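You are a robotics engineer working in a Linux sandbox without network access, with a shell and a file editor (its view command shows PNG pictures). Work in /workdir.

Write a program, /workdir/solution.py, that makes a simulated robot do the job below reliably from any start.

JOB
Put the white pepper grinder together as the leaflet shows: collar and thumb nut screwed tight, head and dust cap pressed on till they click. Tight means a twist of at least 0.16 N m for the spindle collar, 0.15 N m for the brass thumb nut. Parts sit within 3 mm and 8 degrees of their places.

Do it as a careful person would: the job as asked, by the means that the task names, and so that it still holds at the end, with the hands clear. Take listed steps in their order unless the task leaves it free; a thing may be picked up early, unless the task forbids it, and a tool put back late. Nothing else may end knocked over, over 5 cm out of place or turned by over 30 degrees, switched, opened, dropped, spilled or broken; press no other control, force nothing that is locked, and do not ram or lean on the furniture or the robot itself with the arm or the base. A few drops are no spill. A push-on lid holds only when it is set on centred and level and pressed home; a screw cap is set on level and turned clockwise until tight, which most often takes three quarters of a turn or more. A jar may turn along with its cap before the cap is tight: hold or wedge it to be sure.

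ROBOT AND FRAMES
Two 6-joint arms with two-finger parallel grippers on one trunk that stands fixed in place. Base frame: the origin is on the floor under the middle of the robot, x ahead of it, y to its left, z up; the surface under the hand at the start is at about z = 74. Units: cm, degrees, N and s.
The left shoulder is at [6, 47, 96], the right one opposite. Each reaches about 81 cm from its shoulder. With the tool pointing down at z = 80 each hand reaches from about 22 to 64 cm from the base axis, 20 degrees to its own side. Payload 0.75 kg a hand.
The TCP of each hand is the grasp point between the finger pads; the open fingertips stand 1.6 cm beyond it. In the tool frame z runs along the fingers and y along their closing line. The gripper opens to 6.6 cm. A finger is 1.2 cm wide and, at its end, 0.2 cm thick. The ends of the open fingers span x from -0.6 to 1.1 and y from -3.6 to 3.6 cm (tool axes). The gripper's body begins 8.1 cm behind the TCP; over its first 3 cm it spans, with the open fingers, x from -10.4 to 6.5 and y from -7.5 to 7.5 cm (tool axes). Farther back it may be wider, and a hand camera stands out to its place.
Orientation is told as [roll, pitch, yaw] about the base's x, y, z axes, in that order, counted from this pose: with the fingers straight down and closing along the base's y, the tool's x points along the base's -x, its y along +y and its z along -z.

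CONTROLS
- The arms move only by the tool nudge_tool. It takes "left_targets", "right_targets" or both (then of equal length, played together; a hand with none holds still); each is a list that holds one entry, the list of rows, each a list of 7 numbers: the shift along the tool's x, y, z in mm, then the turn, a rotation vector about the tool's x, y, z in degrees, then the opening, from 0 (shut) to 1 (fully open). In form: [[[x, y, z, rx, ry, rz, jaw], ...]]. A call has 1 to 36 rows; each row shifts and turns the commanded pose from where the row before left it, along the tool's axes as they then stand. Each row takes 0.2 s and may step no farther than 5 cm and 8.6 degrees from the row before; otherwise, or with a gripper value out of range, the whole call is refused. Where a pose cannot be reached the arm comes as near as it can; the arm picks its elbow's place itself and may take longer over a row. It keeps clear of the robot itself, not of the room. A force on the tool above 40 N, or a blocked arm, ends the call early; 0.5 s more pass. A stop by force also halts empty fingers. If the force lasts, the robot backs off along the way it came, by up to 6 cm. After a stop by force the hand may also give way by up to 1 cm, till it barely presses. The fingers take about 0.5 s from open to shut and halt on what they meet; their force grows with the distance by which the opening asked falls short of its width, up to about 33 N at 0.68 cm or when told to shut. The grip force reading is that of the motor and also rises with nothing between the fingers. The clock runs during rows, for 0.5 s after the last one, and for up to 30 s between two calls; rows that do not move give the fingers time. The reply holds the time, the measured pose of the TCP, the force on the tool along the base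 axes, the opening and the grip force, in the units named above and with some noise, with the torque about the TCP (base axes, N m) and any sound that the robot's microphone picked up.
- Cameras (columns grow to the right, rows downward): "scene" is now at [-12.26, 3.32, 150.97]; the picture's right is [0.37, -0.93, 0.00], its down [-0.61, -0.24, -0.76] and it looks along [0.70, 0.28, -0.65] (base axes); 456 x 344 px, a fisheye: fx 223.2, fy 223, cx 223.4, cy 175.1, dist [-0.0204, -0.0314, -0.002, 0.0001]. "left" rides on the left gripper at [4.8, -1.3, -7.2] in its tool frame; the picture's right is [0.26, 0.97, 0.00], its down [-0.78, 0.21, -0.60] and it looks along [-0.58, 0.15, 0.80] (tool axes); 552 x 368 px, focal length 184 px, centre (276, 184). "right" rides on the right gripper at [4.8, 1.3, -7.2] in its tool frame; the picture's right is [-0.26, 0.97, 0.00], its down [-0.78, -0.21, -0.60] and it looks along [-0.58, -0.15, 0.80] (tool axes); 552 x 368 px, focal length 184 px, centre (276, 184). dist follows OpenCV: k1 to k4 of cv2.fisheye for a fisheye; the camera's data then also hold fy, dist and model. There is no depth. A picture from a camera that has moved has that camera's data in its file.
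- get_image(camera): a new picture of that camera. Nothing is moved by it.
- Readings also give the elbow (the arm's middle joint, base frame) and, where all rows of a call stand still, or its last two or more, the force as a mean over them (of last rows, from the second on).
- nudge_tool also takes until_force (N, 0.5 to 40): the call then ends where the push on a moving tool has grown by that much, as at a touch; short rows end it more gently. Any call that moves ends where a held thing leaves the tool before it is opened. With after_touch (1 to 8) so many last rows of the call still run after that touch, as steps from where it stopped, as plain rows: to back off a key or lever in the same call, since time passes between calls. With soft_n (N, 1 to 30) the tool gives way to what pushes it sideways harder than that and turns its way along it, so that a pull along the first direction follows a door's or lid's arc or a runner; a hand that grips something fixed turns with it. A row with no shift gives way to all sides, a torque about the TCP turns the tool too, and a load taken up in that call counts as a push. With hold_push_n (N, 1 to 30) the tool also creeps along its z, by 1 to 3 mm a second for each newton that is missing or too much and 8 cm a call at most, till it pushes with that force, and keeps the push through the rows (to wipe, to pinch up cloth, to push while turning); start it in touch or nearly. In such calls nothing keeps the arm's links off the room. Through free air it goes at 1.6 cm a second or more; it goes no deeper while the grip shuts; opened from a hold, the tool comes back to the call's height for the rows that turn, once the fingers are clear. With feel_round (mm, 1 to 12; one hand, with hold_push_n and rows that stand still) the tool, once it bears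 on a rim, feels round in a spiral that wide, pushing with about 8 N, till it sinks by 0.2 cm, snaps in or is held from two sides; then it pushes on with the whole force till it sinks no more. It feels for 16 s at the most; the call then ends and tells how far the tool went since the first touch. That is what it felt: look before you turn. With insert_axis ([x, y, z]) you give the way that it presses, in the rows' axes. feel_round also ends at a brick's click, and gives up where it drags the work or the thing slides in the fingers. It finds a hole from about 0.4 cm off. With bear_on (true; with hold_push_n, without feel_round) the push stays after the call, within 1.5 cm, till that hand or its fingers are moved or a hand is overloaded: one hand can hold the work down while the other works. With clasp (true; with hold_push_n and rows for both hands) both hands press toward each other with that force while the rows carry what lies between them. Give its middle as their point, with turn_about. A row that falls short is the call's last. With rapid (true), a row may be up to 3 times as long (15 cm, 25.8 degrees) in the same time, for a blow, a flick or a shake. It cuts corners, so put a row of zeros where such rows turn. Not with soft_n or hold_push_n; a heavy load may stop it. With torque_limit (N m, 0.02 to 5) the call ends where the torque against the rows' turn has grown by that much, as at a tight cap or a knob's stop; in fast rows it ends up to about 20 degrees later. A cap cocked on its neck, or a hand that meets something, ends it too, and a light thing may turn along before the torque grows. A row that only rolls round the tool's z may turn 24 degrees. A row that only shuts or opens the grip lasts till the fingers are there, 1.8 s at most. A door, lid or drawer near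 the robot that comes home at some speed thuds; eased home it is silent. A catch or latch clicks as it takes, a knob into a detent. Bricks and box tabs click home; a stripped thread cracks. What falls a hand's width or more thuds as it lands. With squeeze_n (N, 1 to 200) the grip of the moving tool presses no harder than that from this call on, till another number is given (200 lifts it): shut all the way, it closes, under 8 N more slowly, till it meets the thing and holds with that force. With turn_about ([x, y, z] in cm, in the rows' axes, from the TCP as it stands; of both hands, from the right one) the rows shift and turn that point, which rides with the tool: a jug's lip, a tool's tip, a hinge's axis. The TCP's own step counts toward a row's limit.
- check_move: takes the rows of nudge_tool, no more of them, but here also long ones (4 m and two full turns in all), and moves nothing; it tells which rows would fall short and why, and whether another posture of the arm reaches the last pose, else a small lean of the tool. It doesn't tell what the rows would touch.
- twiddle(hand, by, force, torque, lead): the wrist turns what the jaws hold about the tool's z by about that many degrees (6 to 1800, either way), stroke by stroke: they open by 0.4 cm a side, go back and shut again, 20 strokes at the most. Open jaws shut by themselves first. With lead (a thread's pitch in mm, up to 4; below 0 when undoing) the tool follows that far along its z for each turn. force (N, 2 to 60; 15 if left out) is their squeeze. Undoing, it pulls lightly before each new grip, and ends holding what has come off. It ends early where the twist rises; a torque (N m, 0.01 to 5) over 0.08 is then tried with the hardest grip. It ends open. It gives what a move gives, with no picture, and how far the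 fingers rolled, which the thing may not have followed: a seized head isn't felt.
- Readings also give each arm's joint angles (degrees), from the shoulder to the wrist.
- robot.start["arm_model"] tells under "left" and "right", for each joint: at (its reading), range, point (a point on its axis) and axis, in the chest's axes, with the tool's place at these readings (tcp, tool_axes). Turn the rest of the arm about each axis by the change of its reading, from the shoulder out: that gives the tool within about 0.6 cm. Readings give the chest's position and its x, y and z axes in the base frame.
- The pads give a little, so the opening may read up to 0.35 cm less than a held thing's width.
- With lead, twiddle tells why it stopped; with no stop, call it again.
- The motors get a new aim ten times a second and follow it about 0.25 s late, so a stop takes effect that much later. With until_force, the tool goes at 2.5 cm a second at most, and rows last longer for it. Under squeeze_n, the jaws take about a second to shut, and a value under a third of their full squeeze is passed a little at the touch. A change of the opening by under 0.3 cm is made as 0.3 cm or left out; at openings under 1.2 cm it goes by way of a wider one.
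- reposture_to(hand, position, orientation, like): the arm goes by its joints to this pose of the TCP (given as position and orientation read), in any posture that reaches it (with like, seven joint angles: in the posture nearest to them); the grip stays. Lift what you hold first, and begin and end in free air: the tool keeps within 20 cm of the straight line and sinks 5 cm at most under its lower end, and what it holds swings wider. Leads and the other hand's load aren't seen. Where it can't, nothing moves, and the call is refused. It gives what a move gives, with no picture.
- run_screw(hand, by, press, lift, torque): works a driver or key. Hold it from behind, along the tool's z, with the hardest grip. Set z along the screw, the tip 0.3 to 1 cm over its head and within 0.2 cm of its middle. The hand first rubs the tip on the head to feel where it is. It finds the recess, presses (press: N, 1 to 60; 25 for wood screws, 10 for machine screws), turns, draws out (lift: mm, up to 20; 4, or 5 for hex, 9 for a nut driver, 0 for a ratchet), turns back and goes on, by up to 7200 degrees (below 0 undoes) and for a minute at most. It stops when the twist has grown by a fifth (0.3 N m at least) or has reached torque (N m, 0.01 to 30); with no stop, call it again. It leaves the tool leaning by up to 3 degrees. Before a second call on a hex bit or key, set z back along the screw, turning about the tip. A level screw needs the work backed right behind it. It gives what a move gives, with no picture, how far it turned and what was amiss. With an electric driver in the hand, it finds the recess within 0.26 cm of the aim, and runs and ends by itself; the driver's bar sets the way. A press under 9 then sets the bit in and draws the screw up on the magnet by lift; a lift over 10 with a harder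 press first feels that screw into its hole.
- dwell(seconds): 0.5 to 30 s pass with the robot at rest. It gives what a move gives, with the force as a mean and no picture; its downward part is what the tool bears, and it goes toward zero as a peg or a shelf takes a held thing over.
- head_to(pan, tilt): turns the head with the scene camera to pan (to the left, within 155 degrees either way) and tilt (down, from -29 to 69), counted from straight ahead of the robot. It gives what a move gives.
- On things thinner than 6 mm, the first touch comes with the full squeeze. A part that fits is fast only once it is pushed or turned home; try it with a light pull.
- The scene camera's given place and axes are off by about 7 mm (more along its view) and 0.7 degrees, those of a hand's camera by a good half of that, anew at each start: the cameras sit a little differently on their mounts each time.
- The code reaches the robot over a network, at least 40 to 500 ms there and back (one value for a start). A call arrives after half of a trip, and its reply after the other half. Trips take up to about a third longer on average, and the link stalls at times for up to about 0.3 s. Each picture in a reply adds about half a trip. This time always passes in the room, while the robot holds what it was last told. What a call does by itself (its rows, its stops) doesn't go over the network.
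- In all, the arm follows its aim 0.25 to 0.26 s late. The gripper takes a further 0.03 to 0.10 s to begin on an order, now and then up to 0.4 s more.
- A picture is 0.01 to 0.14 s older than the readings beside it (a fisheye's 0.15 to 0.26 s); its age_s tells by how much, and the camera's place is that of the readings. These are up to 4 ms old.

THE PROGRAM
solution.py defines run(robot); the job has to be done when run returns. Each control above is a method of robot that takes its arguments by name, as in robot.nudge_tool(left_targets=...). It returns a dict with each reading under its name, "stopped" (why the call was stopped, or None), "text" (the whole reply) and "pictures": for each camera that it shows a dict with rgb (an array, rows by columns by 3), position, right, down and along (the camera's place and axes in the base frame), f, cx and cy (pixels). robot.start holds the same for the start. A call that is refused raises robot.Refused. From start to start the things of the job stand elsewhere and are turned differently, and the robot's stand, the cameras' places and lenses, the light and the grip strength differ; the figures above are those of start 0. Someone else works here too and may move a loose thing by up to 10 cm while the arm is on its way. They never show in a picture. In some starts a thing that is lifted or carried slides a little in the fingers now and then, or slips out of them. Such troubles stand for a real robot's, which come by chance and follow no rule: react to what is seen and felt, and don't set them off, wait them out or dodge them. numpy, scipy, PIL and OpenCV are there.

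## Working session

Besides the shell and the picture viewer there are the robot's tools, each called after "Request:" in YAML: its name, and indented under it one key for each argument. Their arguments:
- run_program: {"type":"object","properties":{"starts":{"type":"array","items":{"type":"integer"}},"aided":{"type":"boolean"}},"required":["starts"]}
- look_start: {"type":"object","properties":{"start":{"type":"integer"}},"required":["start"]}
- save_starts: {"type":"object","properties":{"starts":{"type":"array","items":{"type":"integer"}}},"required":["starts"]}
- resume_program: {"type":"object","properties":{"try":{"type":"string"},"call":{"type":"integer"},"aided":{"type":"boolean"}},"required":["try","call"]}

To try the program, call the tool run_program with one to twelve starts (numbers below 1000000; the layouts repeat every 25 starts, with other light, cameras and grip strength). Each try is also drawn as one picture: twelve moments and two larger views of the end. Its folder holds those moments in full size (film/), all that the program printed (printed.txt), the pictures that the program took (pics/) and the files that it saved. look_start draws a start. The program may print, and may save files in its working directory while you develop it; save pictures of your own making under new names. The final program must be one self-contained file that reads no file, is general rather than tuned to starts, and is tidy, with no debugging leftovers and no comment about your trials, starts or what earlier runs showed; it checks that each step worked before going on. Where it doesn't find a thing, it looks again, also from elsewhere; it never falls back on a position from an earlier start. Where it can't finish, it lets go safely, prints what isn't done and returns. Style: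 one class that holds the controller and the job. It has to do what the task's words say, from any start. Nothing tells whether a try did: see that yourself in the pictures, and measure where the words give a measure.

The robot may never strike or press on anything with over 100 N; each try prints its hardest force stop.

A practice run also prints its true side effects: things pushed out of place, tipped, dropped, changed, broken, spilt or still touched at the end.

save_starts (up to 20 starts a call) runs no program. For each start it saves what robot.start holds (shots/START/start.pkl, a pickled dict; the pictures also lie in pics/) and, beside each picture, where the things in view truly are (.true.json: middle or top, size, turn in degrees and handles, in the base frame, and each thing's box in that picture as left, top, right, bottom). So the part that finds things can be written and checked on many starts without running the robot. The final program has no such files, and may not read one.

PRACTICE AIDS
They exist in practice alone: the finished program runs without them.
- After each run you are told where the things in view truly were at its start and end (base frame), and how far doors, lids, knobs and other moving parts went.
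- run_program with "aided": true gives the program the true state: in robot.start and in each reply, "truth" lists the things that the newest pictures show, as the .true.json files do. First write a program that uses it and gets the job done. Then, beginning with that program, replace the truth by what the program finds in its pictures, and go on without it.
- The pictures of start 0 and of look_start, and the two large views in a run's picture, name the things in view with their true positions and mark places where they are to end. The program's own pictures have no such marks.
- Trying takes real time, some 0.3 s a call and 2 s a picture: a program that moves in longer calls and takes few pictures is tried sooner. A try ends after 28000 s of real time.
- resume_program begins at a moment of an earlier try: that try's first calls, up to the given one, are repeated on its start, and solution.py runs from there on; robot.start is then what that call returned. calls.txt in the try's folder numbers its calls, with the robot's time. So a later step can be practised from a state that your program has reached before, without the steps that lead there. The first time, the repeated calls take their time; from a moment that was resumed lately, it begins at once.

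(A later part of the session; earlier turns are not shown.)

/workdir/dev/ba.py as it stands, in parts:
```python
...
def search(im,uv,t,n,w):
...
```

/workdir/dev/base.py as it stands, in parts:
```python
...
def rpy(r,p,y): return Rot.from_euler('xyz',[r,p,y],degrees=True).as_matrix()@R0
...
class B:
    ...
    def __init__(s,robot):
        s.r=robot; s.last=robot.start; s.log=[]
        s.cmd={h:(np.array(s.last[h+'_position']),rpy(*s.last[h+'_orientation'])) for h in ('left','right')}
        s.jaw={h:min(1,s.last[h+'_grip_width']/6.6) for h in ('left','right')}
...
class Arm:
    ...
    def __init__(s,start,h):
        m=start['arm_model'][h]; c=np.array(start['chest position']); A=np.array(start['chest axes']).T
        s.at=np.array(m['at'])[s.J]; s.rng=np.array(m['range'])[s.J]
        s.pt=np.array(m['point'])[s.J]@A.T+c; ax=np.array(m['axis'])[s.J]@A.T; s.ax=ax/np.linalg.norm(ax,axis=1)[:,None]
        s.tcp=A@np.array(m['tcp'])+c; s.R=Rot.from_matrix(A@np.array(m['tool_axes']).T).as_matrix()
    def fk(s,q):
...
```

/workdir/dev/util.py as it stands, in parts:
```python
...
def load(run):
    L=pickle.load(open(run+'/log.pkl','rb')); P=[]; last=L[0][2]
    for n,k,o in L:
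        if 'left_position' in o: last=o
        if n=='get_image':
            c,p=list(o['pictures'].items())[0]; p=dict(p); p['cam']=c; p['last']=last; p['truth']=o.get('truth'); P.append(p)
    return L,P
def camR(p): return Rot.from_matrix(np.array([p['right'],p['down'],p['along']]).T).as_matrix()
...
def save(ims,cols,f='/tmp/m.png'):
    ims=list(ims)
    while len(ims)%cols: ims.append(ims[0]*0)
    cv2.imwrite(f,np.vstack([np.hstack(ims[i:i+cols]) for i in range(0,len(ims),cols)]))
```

Request:
run_program:
  starts: [0,1,2,3]

```text
start 0: the program ran to its end; ended at 54 s after 31 calls; force stops 0; side effects: none; picture: runs/007_start0/film.png
truly, at the start (base frame, cm): white pepper jar middle [47.6, -5.7, 78.8], turned 24.0 degrees; cone burr middle [61.8, 24.7, 75.2], turned 74.0 degrees; ring burr middle [59.4, 16.5, 75.5], turned 74.0 degrees; spindle collar middle [51.8, 18.7, 77.7], turned 74.0 degrees; grinder head middle [54.3, -23.6, 76.2], turned 105.0 degrees; brass thumb nut middle [60.3, -30.8, 75.1], turned 105.0 degrees; dust cap middle [62.5, -21.4, 75.9], turned 105.0 degrees; purple tray middle [59.2, -26.4, 74.7], turned -75.0 degrees; teal tray middle [56.7, 21.4, 74.7], turned -106.0 degrees
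truly, at the end (base frame, cm): white pepper jar middle [47.6, -5.7, 78.8], turned 24.0 degrees; cone burr middle [61.8, 24.7, 75.2], turned 74.0 degrees; ring burr middle [59.4, 16.5, 75.5], turned 74.0 degrees; spindle collar middle [51.8, 18.7, 77.7], turned 74.0 degrees; dust cap middle [62.5, -21.4, 75.9], turned 105.0 degrees; teal tray middle [56.7, 21.4, 74.7], turned -106.0 degrees; purple tray middle [59.2, -26.4, 74.7], turned -75.0 degrees
 0.23 -0.04 -0.42] [-0.3  0.4 -0.6] F [8.4, 9.7, 0.2] T [-0.18, 0.27, -0.06] w 6.6 0.1 stop None t 5.4 []
left go [28. 25. 92.] [  0.  10. -60.] err [-0.06 -0.06 -0.44] [0.6 0.7 0.3] F [5.1, -7.0, -3.0] T [0.07, 0.14, 0.06] w 6.6 0.0 stop None t 7.2 []
left go [28. 25. 92.] [  0.  10. -60.] err [-0.03 -0.01 -0.47] [0.5 0.7 0.2] F [5.8, -7.6, -3.1] T [0.24, 0.15, 0.02] w 5.0 0.0 stop None t 9.7 []
left go [28. 25. 92.] [  0.  10. -60.] err [ 0.02 -0.01 -0.42] [0.4 0.6 0.2] F [9.1, -9.7, -1.0] T [0.2, 0.27, 0.06] w 3.3 0.2 stop None t 12.3 []
left go [28. 25. 92.] [  0.  10. -60.] err [ 0.    0.01 -0.42] [0.3 0.5 0.2] F [2.8, -3.4, -3.5] T [-0.06, -0.09, -0.02] w 1.7 0.0 stop None t 15.1 []
left go [28. 25. 92.] [  0.  10. -60.] err [-0.01  0.03 -0.39] [0.3 0.5 0.2] F [3.7, -4.6, -3.2] T [-0.03, -0.08, -0.04] w 0.0 26.2 stop None t 17.7 []
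left go [28. 25. 92.] [  0.  10. -60.] err [-0.01  0.04 -0.37] [0.3 0.5 0.2] F [3.2, -3.5, -3.1] T [-0.09, -0.1, -0.02] w 6.6 0.1 stop None t 20.6 []
right go [ 28. -25.  92.] [ 0. 10. 60.] err [ 0.06 -0.14 -0.38] [-0.2  0.4 -0.3] F [3.5, 3.7, -2.7] T [-0.05, 0.05, -0.05] w 6.6 0.1 stop None t 22.3 []
right go [ 28. -25.  92.] [ 0. 10. 60.] err [ 0.03 -0.09 -0.37] [-0.3  0.3 -0.2] F [3.1, 2.5, -2.7] T [0.14, -0.06, -0.06] w 5.0 0.1 stop None t 24.9 []
right go [ 28. -25.  92.] [ 0. 10. 60.] err [ 0.03 -0.1  -0.34] [-0.3  0.2 -0.2] F [3.9, 4.0, -2.4] T [0.16, 0.01, -0.02] w 3.3 0.0 stop None t 27.5 []
right go [ 28. -25.  92.] [ 0. 10. 60.] err [ 0.04 -0.11 -0.32] [-0.4  0.1 -0.1] F [3.1, 1.8, -2.0] T [0.04, 0.1, -0.01] w 1.6 0.0 stop None t 30.1 []
right go [ 28. -25.  92.] [ 0. 10. 60.] err [ 0.02 -0.09 -0.29] [-0.4  0.1 -0.2] F [3.9, 2.8, -1.3] T [-0.02, 0.11, -0.01] w 0.0 25.9 stop None t 32.6 []
right go [ 28. -25.  92.] [ 0. 10. 60.] err [ 0.01 -0.1  -0.29] [-0.3  0.1 -0.2] F [2.2, 2.3, 1.2] T [-0.16, 0.13, 0.01] w 6.6 0.0 stop None t 36.2 []
left go [36 12 88] [0. 0. 0.] err [-0.04  0.23  0.32] [ 0.1  0.2 -0.1] F [-10.0, 11.8, 0.4] T [0.04, 0.06, 0.0] w 6.6 0.0 stop None t 38.9 []
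right go [36 -8 95] [  0. -45.  85.] err [-0.43 -0.18  0.2 ] [-0.3 -0.1  0.3] F [-8.3, -6.7, 1.7] T [-0.06, 0.23, 0.3] w 6.6 0.1 stop None t 41.7 []
left go [36 12 88] [  0.   0. -90.] err [ 0.1  -0.02  0.34] [-0.2 -0.3  0.5] F [-3.5, 4.3, 0.4] T [-0.25, -0.18, 0.08] w 6.6 0.1 stop None t 46.0 []
left go [36 12 88] [ 0.  0. 90.] err [ 0.05 -0.08  0.24] [-0.2 -0.1 -0.2] F [-2.4, 2.8, -0.6] T [-0.23, -0.16, 0.0] w 6.6 0.1 stop None t 53.1 []

start 1: the program ran to its end; ended at 25 s after 24 calls; force stops 0; side effects: none; picture: runs/007_start1/film.png
truly, at the start (base frame, cm): white pepper jar middle [52.8, 5.3, 78.8], turned -92.0 degrees; coil spring middle [52.2, 25.5, 74.9], turned 89.0 degrees; cone burr middle [60.2, 25.3, 75.2], turned 89.0 degrees; ring burr middle [60.0, 16.8, 75.5], turned 89.0 degrees; spindle collar middle [52.0, 17.0, 77.7], turned 89.0 degrees; grinder head middle [51.5, -21.2, 76.2], turned 89.0 degrees; brass thumb nut middle [55.4, -29.8, 75.1], turned 89.0 degrees; dust cap middle [60.0, -21.4, 75.9], turned 89.0 degrees; purple tray middle [55.5, -25.3, 74.7], turned -91.0 degrees
truly, at the end (base frame, cm): white pepper jar middle [52.8, 5.3, 78.8], turned -92.0 degrees; coil spring middle [52.2, 25.5, 74.9], turned 89.0 degrees; cone burr middle [60.2, 25.3, 75.2], turned 89.0 degrees; ring burr middle [60.0, 16.8, 75.5], turned 89.0 degrees; spindle collar middle [52.0, 17.0, 77.7], turned 89.0 degrees; grinder head middle [51.5, -21.2, 76.2], turned 89.0 degrees; dust cap middle [60.0, -21.4, 75.9], turned 89.0 degrees; purple tray middle [55.5, -25.3, 74.7], turned -91.0 degrees; teal tray middle [56.1, 20.9, 74.7], turned -91.0 degrees
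left go [28 25 92] [  0.  10. -60.] err [-0.02 -0.3  -0.03] [0.1 0.5 0.2] F [7.1, -7.2, 0.4] T [0.11, 0.22, 0.04] w 6.6 0.0 stop None t 2.4 []
right go [ 28 -25  92] [ 0. 10. 60.] err [ 0.12  0.07 -0.15] [-0.5  0.6 -0.4] F [7.1, 8.8, -0.3] T [-0.21, 0.27, -0.06] w 6.6 0.1 stop None t 4.8 []
left go [28. 25. 92.] [  0.  10. -60.] err [-0.04 -0.22 -0.1 ] [0.2 0.6 0.1] F [4.5, -5.3, 0.2] T [0.08, 0.2, 0.09] w 6.6 0.1 stop None t 6.1 []
left go [28. 25. 92.] [  0.  10. -60.] err [-0.06 -0.2  -0.21] [0.1 0.5 0.1] F [6.1, -7.3, -0.8] T [0.11, 0.18, 0.04] w 5.01 0.1 stop None t 7.8 []
left go [28. 25. 92.] [  0.  10. -60.] err [-0.02 -0.11 -0.19] [0.1 0.6 0.1] F [1.3, -2.8, -3.3] T [-0.15, -0.26, -0.05] w 3.3 0.0 stop None t 9.5 []
left go [28. 25. 92.] [  0.  10. -60.] err [ 0.   -0.14 -0.2 ] [-0.1  0.5  0.1] F [5.6, -6.3, -0.6] T [0.17, 0.19, 0.04] w 1.7 0.0 stop None t 11.1 []
left go [28. 25. 92.] [  0.  10. -60.] err [-0.06 -0.06 -0.17] [0.2 0.7 0.1] F [2.6, -2.9, -2.3] T [0.15, 0.22, -0.01] w 0.0 25.7 stop None t 12.8 []
left go [28. 25. 92.] [  0.  10. -60.] err [-0.01 -0.12 -0.18] [-0.   0.4  0.1] F [4.9, -5.5, -0.7] T [0.19, 0.21, 0.04] w 6.6 0.0 stop None t 14.6 []
right go [ 28. -25.  92.] [ 0. 10. 60.] err [ 0.08 -0.09 -0.15] [-0.4  0.5 -0.2] F [4.7, 6.0, -2.5] T [-0.04, 0.09, -0.06] w 6.6 0.1 stop None t 16.0 []
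right go [ 28. -25.  92.] [ 0. 10. 60.] err [ 0.08 -0.09 -0.14] [-0.4  0.5 -0.2] F [3.9, 5.0, -2.2] T [-0.11, 0.09, -0.03] w 5.01 0.0 stop None t 17.7 []
right go [ 28. -25.  92.] [ 0. 10. 60.] err [ 0.08 -0.1  -0.13] [-0.4  0.5 -0.2] F [3.5, 4.2, -2.4] T [-0.06, 0.12, -0.03] w 3.3 0.0 stop None t 19.3 []
right go [ 28. -25.  92.] [ 0. 10. 60.] err [ 0.08 -0.1  -0.12] [-0.3  0.4 -0.2] F [3.7, 4.5, -1.8] T [-0.08, 0.1, -0.01] w 1.7 0.0 stop None t 21.0 []
right go [ 28. -25.  92.] [ 0. 10. 60.] err [ 0.08 -0.11 -0.09] [-0.3  0.4  0.1] F [3.6, 4.8, -1.6] T [-0.07, 0.1, -0.02] w 0.0 25.9 stop None t 22.7 []
right go [ 28. -25.  92.] [ 0. 10. 60.] err [ 0.08 -0.11 -0.08] [-0.3  0.4  0.1] F [0.8, 2.2, 0.9] T [-0.16, 0.05, -0.01] w 6.6 0.0 stop None t 25.4 []

start 2: the program ran to its end; ended at 27 s after 24 calls; force stops 0; side effects: none; picture: runs/007_start2/film.png
truly, at the start (base frame, cm): white pepper jar middle [53.7, 13.4, 78.8], turned 86.0 degrees; cone burr middle [63.2, 36.8, 75.2], turned 62.0 degrees; ring burr middle [59.2, 29.2, 75.5], turned 62.0 degrees; spindle collar middle [52.2, 33.0, 77.7], turned 62.0 degrees; grinder head middle [51.8, -10.0, 76.2], turned 81.0 degrees; brass thumb nut middle [54.4, -19.0, 75.1], turned 81.0 degrees; dust cap middle [60.2, -11.4, 75.9], turned 81.0 degrees; purple tray middle [55.1, -14.6, 74.7], turned -99.0 degrees; teal tray middle [57.6, 34.6, 74.7], turned -118.0 degrees
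truly, at the end (base frame, cm): white pepper jar middle [53.7, 13.4, 78.8], turned 86.0 degrees; coil spring middle [56.1, 40.5, 74.9], turned 62.0 degrees; cone burr middle [63.2, 36.8, 75.2], turned 62.0 degrees; ring burr middle [59.2, 29.2, 75.5], turned 62.0 degrees; spindle collar middle [52.2, 33.0, 77.7], turned 62.0 degrees; grinder head middle [51.8, -10.0, 76.2], turned 81.0 degrees; dust cap middle [60.2, -11.4, 75.9], turned 81.0 degrees; purple tray middle [55.1, -14.6, 74.7], turned -99.0 degrees; teal tray middle [57.6, 34.6, 74.7], turned -118.0 degrees
left go [28 25 92] [  0.  10. -60.] err [0.29 0.1  0.74] [ 0.1 -1.   0.4] F [2.0, -1.6, 5.7] T [0.17, 0.23, 0.05] w 6.6 0.1 stop None t 2.9 []
right go [ 28 -25  92] [ 0. 10. 60.] err [ 0.02  0.43 -0.42] [-0.1  0.6 -0.1] F [8.2, 10.7, -0.9] T [-0.19, 0.26, -0.05] w 6.6 0.0 stop None t 5.5 []
left go [28. 25. 92.] [  0.  10. -60.] err [0.21 0.12 0.6 ] [ 0.3 -0.9  0.2] F [0.1, -0.1, 4.2] T [0.18, 0.2, 0.04] w 6.6 0.0 stop None t 6.9 []
left go [28. 25. 92.] [  0.  10. -60.] err [0.17 0.08 0.57] [ 0.2 -0.8 -0.1] F [1.1, -0.3, 3.8] T [0.26, 0.13, 0.03] w 4.99 0.1 stop None t 8.7 []
left go [28. 25. 92.] [  0.  10. -60.] err [0.16 0.1  0.54] [ 0.2 -0.7 -0.1] F [-1.2, 0.2, 2.9] T [0.24, 0.13, 0.02] w 3.3 0.0 stop None t 10.5 []
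left go [28. 25. 92.] [  0.  10. -60.] err [0.25 0.09 0.48] [ 0.  -0.9 -0.1] F [2.4, -2.3, 3.5] T [0.16, 0.27, 0.07] w 1.61 0.0 stop None t 12.3 []
left go [28. 25. 92.] [  0.  10. -60.] err [0.2  0.13 0.47] [ 0.2 -0.7 -0.1] F [-3.9, 3.8, 0.7] T [-0.22, -0.24, -0.05] w 0.0 18.8 stop None t 14.1 []
left go [28. 25. 92.] [  0.  10. -60.] err [0.22 0.11 0.43] [ 0.1 -0.8 -0. ] F [2.9, -2.8, 3.6] T [0.2, 0.26, 0.1] w 6.58 0.1 stop None t 16.1 []
right go [ 28. -25.  92.] [ 0. 10. 60.] err [-0.02  0.23 -0.38] [-0.1  0.5 -0.1] F [5.8, 6.0, -2.4] T [-0.07, 0.17, -0.06] w 6.6 0.0 stop None t 17.5 []
right go [ 28. -25.  92.] [ 0. 10. 60.] err [-0.03  0.22 -0.35] [-0.1  0.5 -0.1] F [2.7, 3.0, -3.4] T [0.11, -0.05, -0.01] w 4.99 0.2 stop None t 19.3 []
right go [ 28. -25.  92.] [ 0. 10. 60.] err [-0.03  0.22 -0.34] [-0.1  0.5 -0.1] F [3.5, 4.4, -2.1] T [-0.07, 0.1, -0.01] w 3.3 0.0 stop None t 21.1 []
right go [ 28. -25.  92.] [ 0. 10. 60.] err [-0.02  0.23 -0.32] [-0.   0.4 -0.1] F [2.0, 2.1, -2.0] T [-0.01, 0.04, -0.03] w 1.69 0.1 stop None t 22.8 []
right go [ 28. -25.  92.] [ 0. 10. 60.] err [-0.02  0.22 -0.3 ] [-0.   0.4 -0.1] F [3.5, 4.9, -1.9] T [-0.06, 0.1, -0.07] w 0.0 19.3 stop None t 24.6 []
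right go [ 28. -25.  92.] [ 0. 10. 60.] err [-0.01  0.23 -0.28] [ 0.1  0.3 -0.1] F [2.7, 2.8, -3.2] T [-0.02, 0.09, -0.02] w 6.58 0.0 stop None t 26.6 []

start 3: the program ran to its end; ended at 27 s after 24 calls; force stops 0; side effects: none; picture: runs/007_start3/film.png
truly, at the start (base frame, cm): white pepper jar middle [50.1, 9.2, 78.8], turned 85.0 degrees; cone burr middle [61.9, 36.1, 75.2], turned 72.0 degrees; ring burr middle [59.3, 28.0, 75.5], turned 72.0 degrees; spindle collar middle [51.7, 30.4, 77.7], turned 72.0 degrees; grinder head middle [50.5, -12.4, 76.2], turned 88.0 degrees; brass thumb nut middle [54.1, -21.0, 75.1], turned 88.0 degrees; dust cap middle [59.0, -12.7, 75.9], turned 88.0 degrees; teal tray middle [56.7, 33.0, 74.7], turned -108.0 degrees; purple tray middle [54.3, -16.5, 74.7], turned -92.0 degrees
truly, at the end (base frame, cm): white pepper jar middle [50.1, 9.2, 78.8], turned 85.0 degrees; coil spring middle [54.3, 38.5, 74.9], turned 72.0 degrees; cone burr middle [61.9, 36.1, 75.2], turned 72.0 degrees; ring burr middle [59.3, 28.0, 75.5], turned 72.0 degrees; spindle collar middle [51.7, 30.4, 77.7], turned 72.0 degrees; grinder head middle [50.5, -12.4, 76.2], turned 88.0 degrees; dust cap middle [59.0, -12.7, 75.9], turned 88.0 degrees; purple tray middle [54.3, -16.5, 74.7], turned -92.0 degrees; teal tray middle [56.7, 33.0, 74.7], turned -108.0 degrees
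left go [28 25 92] [  0.  10. -60.] err [ 0.35 -0.15 -0.24] [0.3 0.1 0.6] F [6.9, -6.5, 2.8] T [0.18, 0.22, 0.05] w 6.61 0.2 stop None t 2.5 []
right go [ 28 -25  92] [ 0. 10. 60.] err [-0.12  0.26 -0.25] [-0.1  0.8 -0. ] F [6.5, 9.6, -0.6] T [-0.2, 0.2, -0.04] w 6.61 0.2 stop None t 5.1 []
left go [28. 25. 92.] [  0.  10. -60.] err [ 0.25 -0.15 -0.3 ] [0.4 0.1 0.3] F [3.9, -4.9, 0.7] T [0.12, 0.19, 0.07] w 6.61 0.1 stop None t 6.6 []
left go [28. 25. 92.] [  0.  10. -60.] err [ 0.26 -0.16 -0.33] [0.2 0.  0.1] F [6.8, -7.7, 0.9] T [0.18, 0.23, 0.06] w 5.0 0.2 stop None t 8.5 []
left go [28. 25. 92.] [  0.  10. -60.] err [ 0.3  -0.15 -0.36] [ 0.1 -0.   0.1] F [6.6, -6.3, 1.3] T [0.21, 0.25, -0.01] w 3.29 0.1 stop None t 10.3 []
left go [28. 25. 92.] [  0.  10. -60.] err [ 0.33 -0.1  -0.35] [ 0.4 -0.2  0. ] F [2.3, -1.4, -1.5] T [-0.26, -0.19, 0.01] w 1.69 0.2 stop None t 12.2 []
left go [28. 25. 92.] [  0.  10. -60.] err [ 0.29 -0.08 -0.36] [ 0.4 -0.2  0. ] F [5.7, -5.8, 0.8] T [0.15, 0.19, 0.06] w 0.0 24.4 stop None t 14.1 []
left go [28. 25. 92.] [  0.  10. -60.] err [ 0.27 -0.07 -0.36] [ 0.4 -0.2  0. ] F [3.8, -4.0, -0.9] T [0.14, 0.09, 0.03] w 6.59 0.1 stop None t 16.2 []
right go [ 28. -25.  92.] [ 0. 10. 60.] err [-0.15  0.04 -0.25] [-0.   0.8 -0. ] F [5.8, 5.3, -1.6] T [-0.18, 0.16, -0.03] w 6.61 0.1 stop None t 17.7 []
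right go [ 28. -25.  92.] [ 0. 10. 60.] err [-0.11  0.08 -0.26] [ 0.1  0.6 -0. ] F [7.8, 6.8, -0.3] T [-0.19, 0.23, 0.01] w 5.0 0.1 stop None t 19.6 []
right go [ 28. -25.  92.] [ 0. 10. 60.] err [-0.14  0.05 -0.24] [ 0.1  0.7 -0. ] F [1.3, 1.0, -3.8] T [0.26, -0.19, -0.03] w 3.29 0.1 stop None t 21.4 []
right go [ 28. -25.  92.] [ 0. 10. 60.] err [-0.09  0.02 -0.25] [-0.1  0.5 -0.1] F [5.1, 3.3, -2.5] T [-0.02, 0.1, -0.02] w 1.6 0.0 stop None t 23.3 []
right go [ 28. -25.  92.] [ 0. 10. 60.] err [-0.12  0.05 -0.24] [-0.   0.6 -0.1] F [4.1, 4.8, -1.6] T [-0.12, 0.02, -0.02] w 0.0 24.5 stop None t 25.2 []
right go [ 28. -25.  92.] [ 0. 10. 60.] err [-0.15  0.01 -0.18] [-0.1  0.7 -0.1] F [0.5, 0.2, -2.8] T [0.23, -0.16, 0.02] w 6.59 0.1 stop None t 27.4 []
```

```bash
cd /workdir; python3 - <<'EOF'
exec(open('/workdir/dev/util.py').read())
L,P=load('runs/007_start0')
f=lambda p:(255*(p['rgb'][::-1,::-1,::-1]/255.)**.6).astype('u1')
save([f(P[i]) for i in (0,2,4,5,7,9,10,11,12)],3)
EOF
```

```text
(no output)
```

View /tmp/m.png

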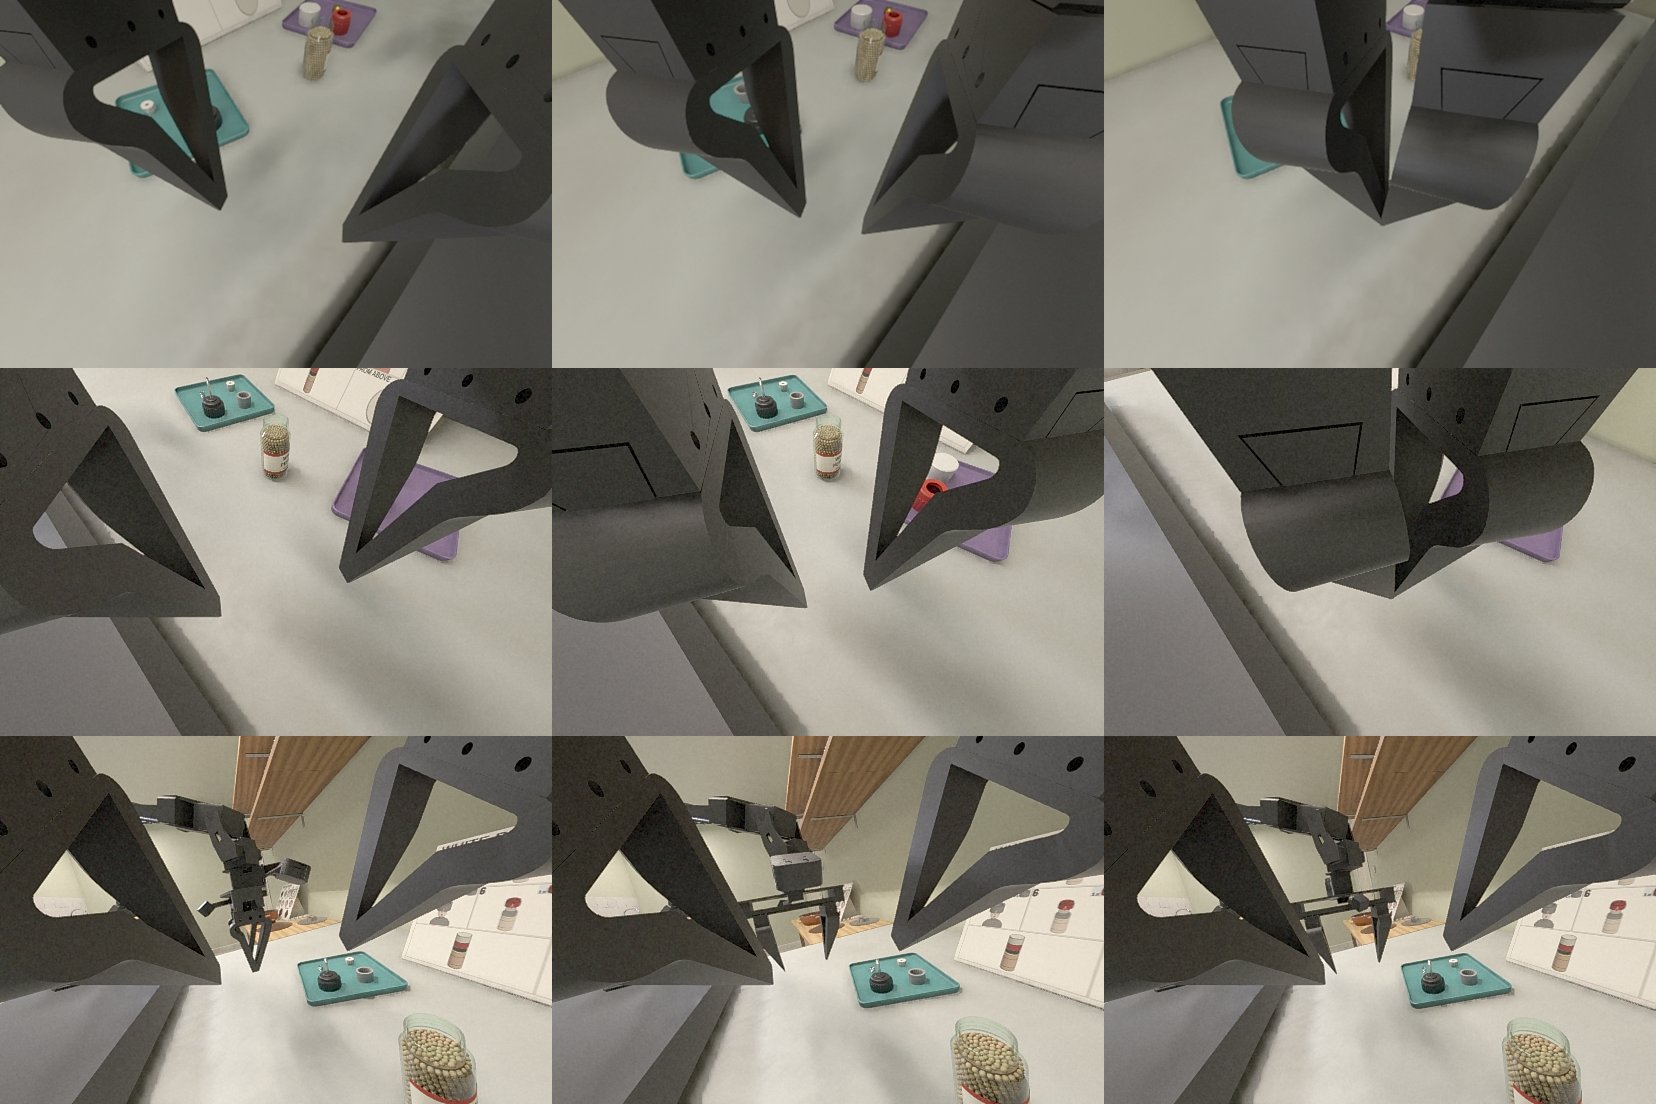

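```bash
cd /workdir; python3 - <<'EOF'
exec(open('/workdir/dev/util.py').read())
L,P=load('runs/007_start0')
def f(p):
    im=(255*(p['rgb'][...,::-1]/255.)**.55).astype('u1')
    im=cv2.resize(im,None,fx=1.7,fy=1.7,interpolation=cv2.INTER_CUBIC)
    for u in range(0,552,50):
        cv2.line(im,(int(u*1.7),0),(int(u*1.7),700),(0,200,200),1); cv2.putText(im,str(u),(int(u*1.7)+2,12),0,.45,(0,0,255),1)
    for v in range(0,368,50):
        cv2.line(im,(0,int(v*1.7)),(1000,int(v*1.7)),(0,200,200),1); cv2.putText(im,str(v),(2,int(v*1.7)+12),0,.45,(0,0,255),1)
    return im[100:]
save([f(P[i]) for i in (5,6,7,8)],2)
for i in (5,6,7,8): print(P[i]['last']['right_grip_width'])
for i in (0,5):
    p=P[i];h=p['cam'];R=rpy(*p['last'][h+'_orientation']);print(R.T@(p['position']-p['last'][h+'_position']),np.round(R.T@camR(p),4).T.tolist())
# average nominal mount
for h in('left','right'):
    Rs=[];ts=[]
    for s in range(12):
        d=pickle.load(open(f'shots/{s}/start.pkl','rb'));p=d['pictures'][h];R=np.array(d['arm_model'][h]['tool_axes']).T
        Rs.append(R.T@camR(p));ts.append(R.T@(p['position']-d[h+'_position']))
    print(h,np.round(np.mean(ts,0),3).tolist(),np.std(ts,0),np.round(np.mean(Rs,0).T,4).tolist(),np.std(Rs,0).max())
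EOF
```

```text
6.6
5.0
3.3
1.6
[ 4.87 -1.4  -7.26] [[0.2552, 0.9669, -0.0], [-0.7761, 0.2049, -0.5963], [-0.5766, 0.1522, 0.8027]]
[ 4.92  1.38 -7.24] [[-0.2567, 0.9665, -0.0005], [-0.7753, -0.2063, -0.597], [-0.5771, -0.1528, 0.8023]]
left [4.824, -1.288, -7.272] [0.08 0.05 0.05] [[0.2565, 0.9666, 0.0003], [-0.7757, 0.206, -0.5966], [-0.5767, 0.1528, 0.8025]] 0.0008483505962788367
right [4.844, 1.263, -7.232] [0.12 0.08 0.03] [[-0.2556, 0.9668, 0.0002], [-0.7758, -0.205, -0.5967], [-0.5769, -0.1527, 0.8024]] 0.0008434557311502155
```

View /tmp/m.png

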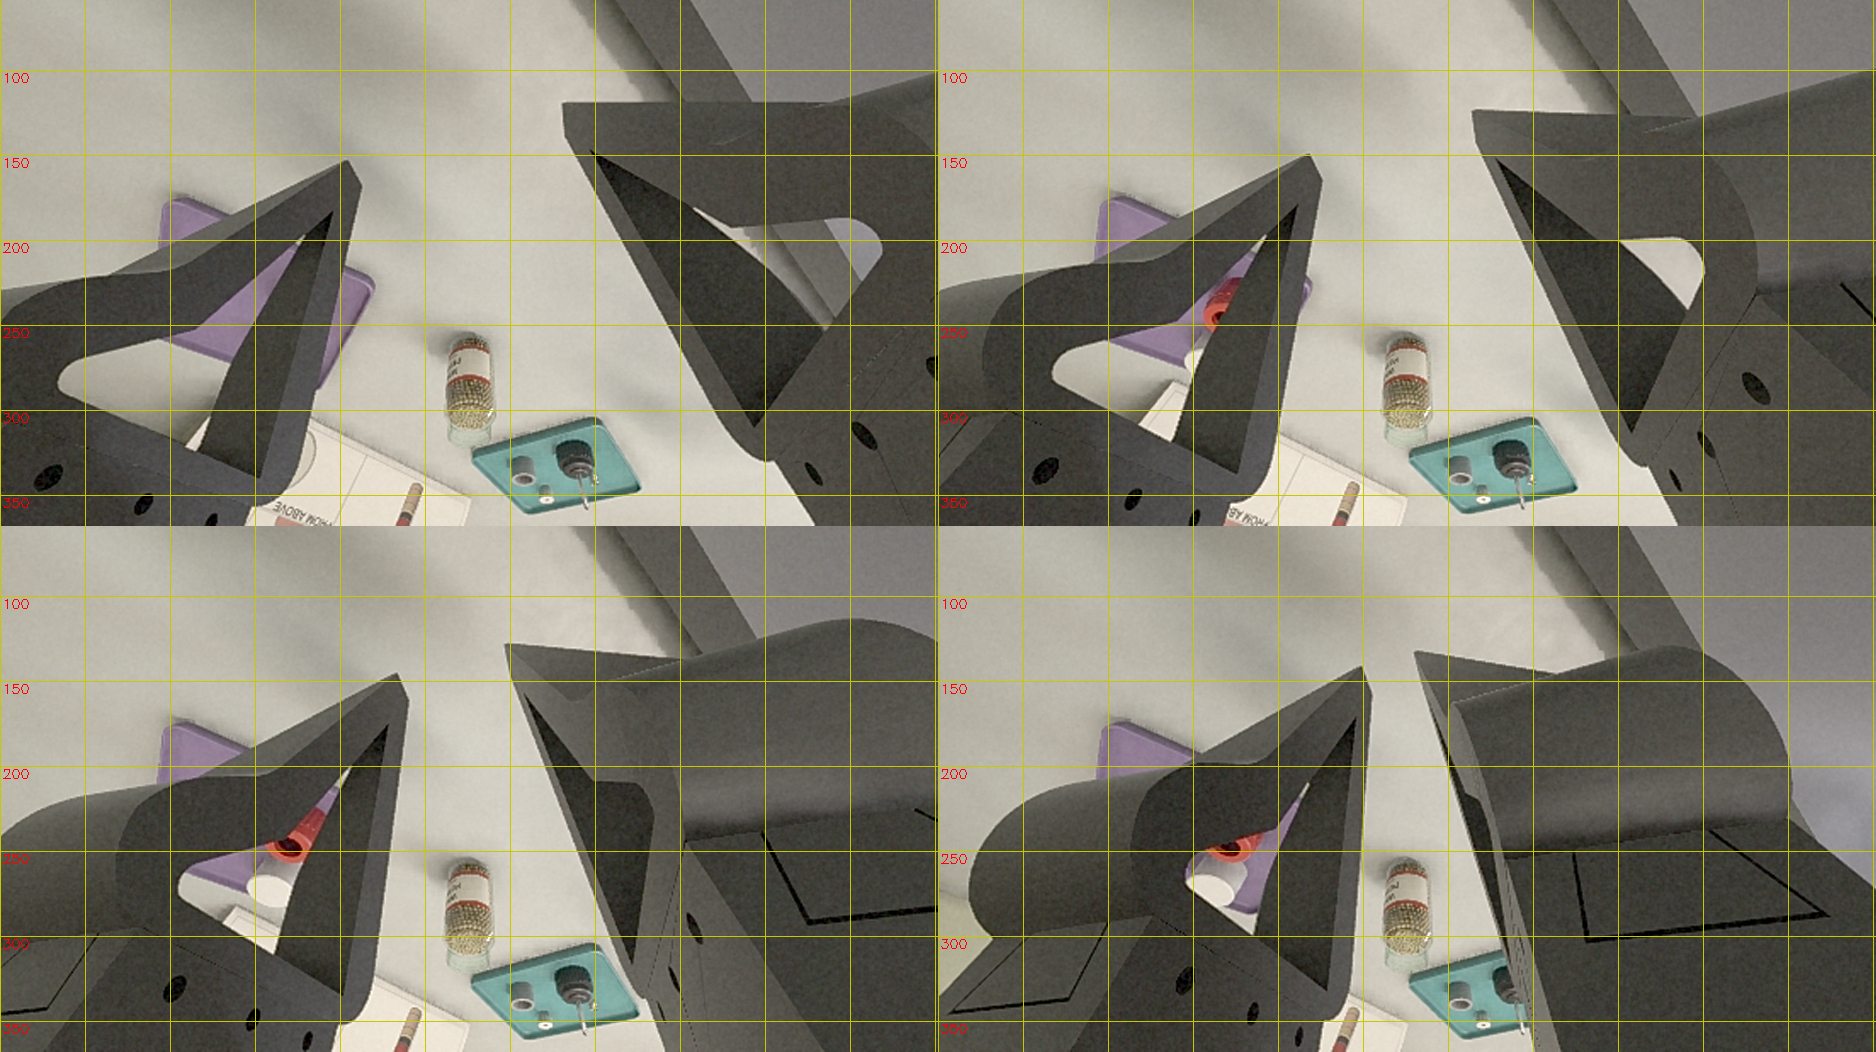

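```bash
cd /workdir; cat > dev/fing.py <<'EOF'
exec(open('/workdir/dev/ba.py').read().split("if __name__")[0])
from scipy.optimize import least_squares
def mount(p,o):
    h=p['cam'];R=rpy(*o[h+'_orientation']);return R.T@(p['position']-o[h+'_position']),R.T@camR(p)
def pj(X,t,R,f=184.3):
    c=(X-t)@R; return c[...,:2]/c[...,2:]*f+[275.5,183.5]
L,P=load('runs/007_start0')
t0,Rm=mount(P[5],P[5]['last'])
def px(x,y): return np.array([(x%938)/1.7,((y%526)+100)/1.7])-.5
obs={'A':[(6.6,-1,347,160),(6.6,1,562,102),(3.3,-1,398,674),(3.3,1,505,644)],'B':[(6.6,-1,362,186),(6.6,1,564,135),(3.3,-1,409,700),(3.3,1,511,678)],
'B2':[(6.6,-1,300,462),(6.6,1,733,435),(3.3,-1,375,995),(3.3,1,630,980)],'K1':[(6.6,-1,165,271),(5,-1,1155,260),(3.3,-1,268,775),(1.6,-1,1252,764)],'K2':[(5,-1,982,360),(3.3,-1,115,860),(1.6,-1,1131,830),(3.3,1,680,790),(5,1,1757,260)],
'K3':[(5,1,1700,125),(3.3,1,610,680),(1.6,1,1452,705),(3.3,-1,175,783),(1.6,-1,1180,768)],'hole':[(6.6,-1,332,211),(6.6,1,590,149),(3.3,-1,388,724),(3.3,1,524,692)],'base':[(6.6,1,773,462),(5,1,1647,466),(3.3,1,645,999),(5,-1,1230,503),(3.3,-1,340,1024)]}
for k,v in obs.items():
    f=lambda x:np.concatenate([pj(np.array([x[0],s*w/2,x[1]]),t0,Rm)-px(a,b) for w,s,a,b in v])
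    g=lambda x:np.concatenate([pj(np.array([x[0],s*(w/2+x[2])+x[3],x[1]]),t0,Rm)-px(a,b) for w,s,a,b in v]+[x[2:]*.5])
    r=least_squares(g,[0,0,0,0]);print(k,r.x,np.abs(r.fun).max())
EOF
python3 dev/fing.py
```

```text
A [ 1.58  1.56  0.   -0.11] 1.0280748649073672
B [ 0.54  1.64  0.01 -0.14] 1.1655557499125564
B2 [-2.07 -5.27  0.75 -0.  ] 7.059844855029667
K1 [ 2.7  -3.97  0.29 -0.29] 2.318845020437408
K2 [ 3.11 -5.69  0.73 -0.04] 19.911837747336534
K3 [ 3.65 -5.16  0.37  0.19] 8.409498176312297
hole [ 0.93 -0.2   0.2  -0.11] 0.8441051259230505
base [-1.17 -5.87  0.76 -0.07] 1.9505963086004954
```

```bash
cd /workdir; cat > dev/fing2.py <<'EOF'
exec(open('/workdir/dev/fing.py').read().split("L,P=load")[0])
cams=[]
for s in range(4):
    L,P=load(f'runs/007_start{s}')
    for h in('left','right'):
        ps=[p for p in P[:10] if p['cam']==h][:4]
        cams.append(dict(h=h,s=s,ps=[(cv2.GaussianBlur(p['rgb'].astype('f4'),(0,0),.7),p['last'][h+'_grip_width']) for p in ps],m=mount(ps[0],ps[0]['last']),x=np.zeros(6)))
for s in range(4,12):
    d=pickle.load(open(f'shots/{s}/start.pkl','rb'))
    for h in('left','right'):
        p=dict(d['pictures'][h],cam=h); cams.append(dict(h=h,s=s,ps=[(cv2.GaussianBlur(p['rgb'].astype('f4'),(0,0),.7),6.6)],m=mount(p,d),x=np.zeros(6)))
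# A, B, B2(z fixed), A', A2(z fixed)
V=np.array([[.55,0,1.6],[-.5,0,1.6],[-2.6,0,-4.],[.55,.1,1.6],[1.2,1.3,-2.]])
def pts(V,w):
    X=[];T=[]
    for s in(-1,1):
        W=(V+[0,w/2,0])*[1,s,1]
        for i,j,n in((0,1,5),(1,2,20),(3,4,14)):
            if i==0 and w<4: continue
            f=(np.arange(n)+.7)/(n+.4); X.append(W[i]+f[:,None]*(W[j]-W[i])); T.append(np.tile(W[j]-W[i],(n,1)))
    return np.vstack(X),np.vstack(T)
def cam(c,x):
    Q=Rot.from_rotvec(x[3:],degrees=True).as_matrix(); return Q@(c['m'][0]+x[:3]),Q@c['m'][1]
for c in cams:
    im,w=c['ps'][0]; X,T=pts(V,w); t,R=c['m']
    uv=pj(X,t,R); tt=pj(X+T*.01,t,R)-uv; tt/=np.linalg.norm(tt,axis=1)[:,None]; n=np.c_[-tt[:,1],tt[:,0]]
    cen=np.vstack([np.tile(pj(np.array([0,s*3.6,0.]),t,R),(len(X)//2,1)) for s in(-1,1)]); n*=np.sign(((uv-cen)*n).sum(1))[:,None]
    g=np.log(im.mean(2)+10); best=None; mu=np.zeros(3)
    for st,rg in((.12,12),(.04,4)):
        G=mu+np.stack(np.meshgrid(*[np.arange(-rg,rg+1)*st]*3),-1).reshape(-1,3)
        U=pj(X[None]-G[:,None],t,R); S=lambda U:cv2.remap(g,U[...,0].astype('f4'),U[...,1].astype('f4'),1,borderMode=1)
        k=2.5 if st>.1 else 1.5
        sc=np.clip(S(U+k*n)-S(U-k*n),-.2,.5).mean(1); mu=G[sc.argmax()]
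    c['x'][:3]=mu; c['sc']=sc.max()
free=[0,1,3,4,6,7,9,10,12,13,5]
for it,w in enumerate((6,5,4,3,2,2)):
    O=[]
    for c in cams:
        for im,wd in c['ps']:
            X,T=pts(V,wd); t,R=cam(c,c['x']); uv=pj(X,t,R); tt=pj(X+T*.01,t,R)-uv; tt/=np.linalg.norm(tt,axis=1)[:,None]; n=np.c_[-tt[:,1],tt[:,0]]
            d,g=search(im,uv,tt,n,w); O.append((uv+n*d[:,None],n,np.sqrt((g>8)/(1+(d/(.25*w))**2))))
    def res(x):
        W=V.copy(); W.flat[free]=x[:len(free)]; r=[]; k=0
        for i,c in enumerate(cams):
            xc=x[len(free)+6*i:][:6]; t,R=cam(c,xc)
            for im,wd in c['ps']:
                u,n,wt=O[k]; k+=1; r.append(((pj(pts(W,wd)[0],t,R)-u)*n).sum(1)*wt)
            r.append(xc/np.array([.5]*3+[.5]*3)*.5)
        r.append((W-V).ravel()*.3)
        return np.concatenate(r)
    r=least_squares(res,np.r_[V.flat[free],np.concatenate([c['x'] for c in cams])],max_nfev=4)
    V.flat[free]=r.x[:len(free)]
    for i,c in enumerate(cams): c['x']=r.x[len(free)+6*i:][:6]
    print(np.std(r.fun))
print(np.round(V,3).tolist())
for c in cams: print(c['s'],c['h'],c['x'],round(c['sc'],2),c['m'][0])
print(np.mean([c['x'] for c in cams],0),np.std([c['x'] for c in cams],0))
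ims=[]
for c in cams[1:8:2]:
  for im,wd in c['ps'][::3]:
    t,R=cam(c,c['x']); im=cv2.resize(im.astype('u1')[...,::-1],None,fx=2,fy=2)
    for u in (pj(pts(V,wd)[0],t,R)+.5)*2-.5: cv2.circle(im,(int(u[0]+.5),int(u[1]+.5)),1,(0,255,255),-1)
    ims.append(im[170:620,150:1050])
save(ims[:6],2); pickle.dump((V,[(c['s'],c['h'],cam(c,c['x'])) for c in cams]),open('dev/fing.pkl','wb'))
EOF
time python3 dev/fing2.py
```

```text
0.5537621496326892
0.5033990338825172
0.42023377129996786
0.312127782677564
0.19441623317537576
0.14825218007894655
[[2.904, 0.072, 1.6], [-0.067, 0.002, 1.482], [-2.066, 0.546, -4.0], [0.863, 0.154, 1.6], [1.611, 1.683, -2.0]]
0 left [-0.03  0.47 -0.39  0.07  0.04 -0.53] 0.29 [ 4.87 -1.4  -7.26]
0 right [-0.63  0.12 -0.18 -0.57 -0.07  0.13] 0.29 [ 4.92  1.38 -7.24]
1 left [ 0.32  0.03  0.08 -0.33 -0.14  0.1 ] 0.28 [ 4.87 -1.18 -7.3 ]
1 right [-0.37 -0.07  0.94 -0.1  -0.08  0.34] 0.28 [ 4.69  1.26 -7.29]
2 left [ 0.3  -0.1  -0.1   0.19  0.33  0.29] 0.27 [ 4.83 -1.2  -7.29]
2 right [-0.46 -0.45  0.29 -0.38  0.14  0.08] 0.27 [ 4.74  1.26 -7.27]
3 left [ 0.58  0.01 -0.4  -0.46  0.47  0.06] 0.28 [ 4.77 -1.19 -7.3 ]
3 right [-0.18  0.43  0.19 -0.32  0.    0.07] 0.29 [ 4.74  1.13 -7.26]
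4 left [-0.13  0.25  0.5  -0.58 -0.21  0.25] 0.29 [ 4.8  -1.4  -7.29]
4 right [ 0.11  0.24 -0.08  0.24  0.15  0.14] 0.28 [ 4.75  1.14 -7.26]
5 left [ 0.01  0.22  0.01 -0.91  0.1  -0.36] 0.29 [ 4.84 -1.2  -7.29]
5 right [-0.89  0.2  -0.2   1.02 -0.58  0.77] 0.3 [ 4.96  1.42 -7.16]
6 left [-0.06 -0.06  0.06  0.04 -0.22  0.31] 0.27 [ 4.89 -1.28 -7.28]
6 right [ 0.1  -0.53  0.14  0.76 -0.19  0.05] 0.28 [ 4.95  1.25 -7.24]
7 left [ 0.61 -0.3  -0.44 -0.21  0.43 -0.02] 0.3 [ 4.74 -1.32 -7.3 ]
7 right [ 1.12  0.12 -0.56  0.08  0.18  0.4 ] 0.29 [ 4.68  1.26 -7.25]
8 left [-0.31  0.59  0.45 -0.03 -0.02 -0.46] 0.27 [ 4.9  -1.27 -7.29]
8 right [ 0.09  0.08 -0.12  0.12  0.14  0.23] 0.3 [ 4.93  1.22 -7.24]
9 left [-0.09 -0.07  0.03 -0.59  0.13 -0.69] 0.29 [ 4.92 -1.29 -7.29]
9 right [-0.23  0.58 -0.09  0.61 -0.15  0.35] 0.31 [ 4.97  1.25 -7.25]
10 left [-0.8  -0.44  0.12 -0.14  0.17 -0.28] 0.27 [ 4.91 -1.26 -7.28]
10 right [ 0.55  0.37 -0.8   0.09  0.04  0.18] 0.26 [ 4.94  1.24 -7.24]
11 left [ 0.77 -0.43 -0.91 -0.34 -0.26 -0.17] 0.33 [ 4.77 -1.31 -7.12]
11 right [-0.36 -0.01  0.19  0.46 -0.39  0.41] 0.32 [ 4.88  1.17 -7.24]
[ 0.    0.05 -0.05 -0.05  0.    0.07] [0.48 0.32 0.4  0.45 0.24 0.33]
real	1m25.522s
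user	1m25.399s
sys	0m1.946s
```

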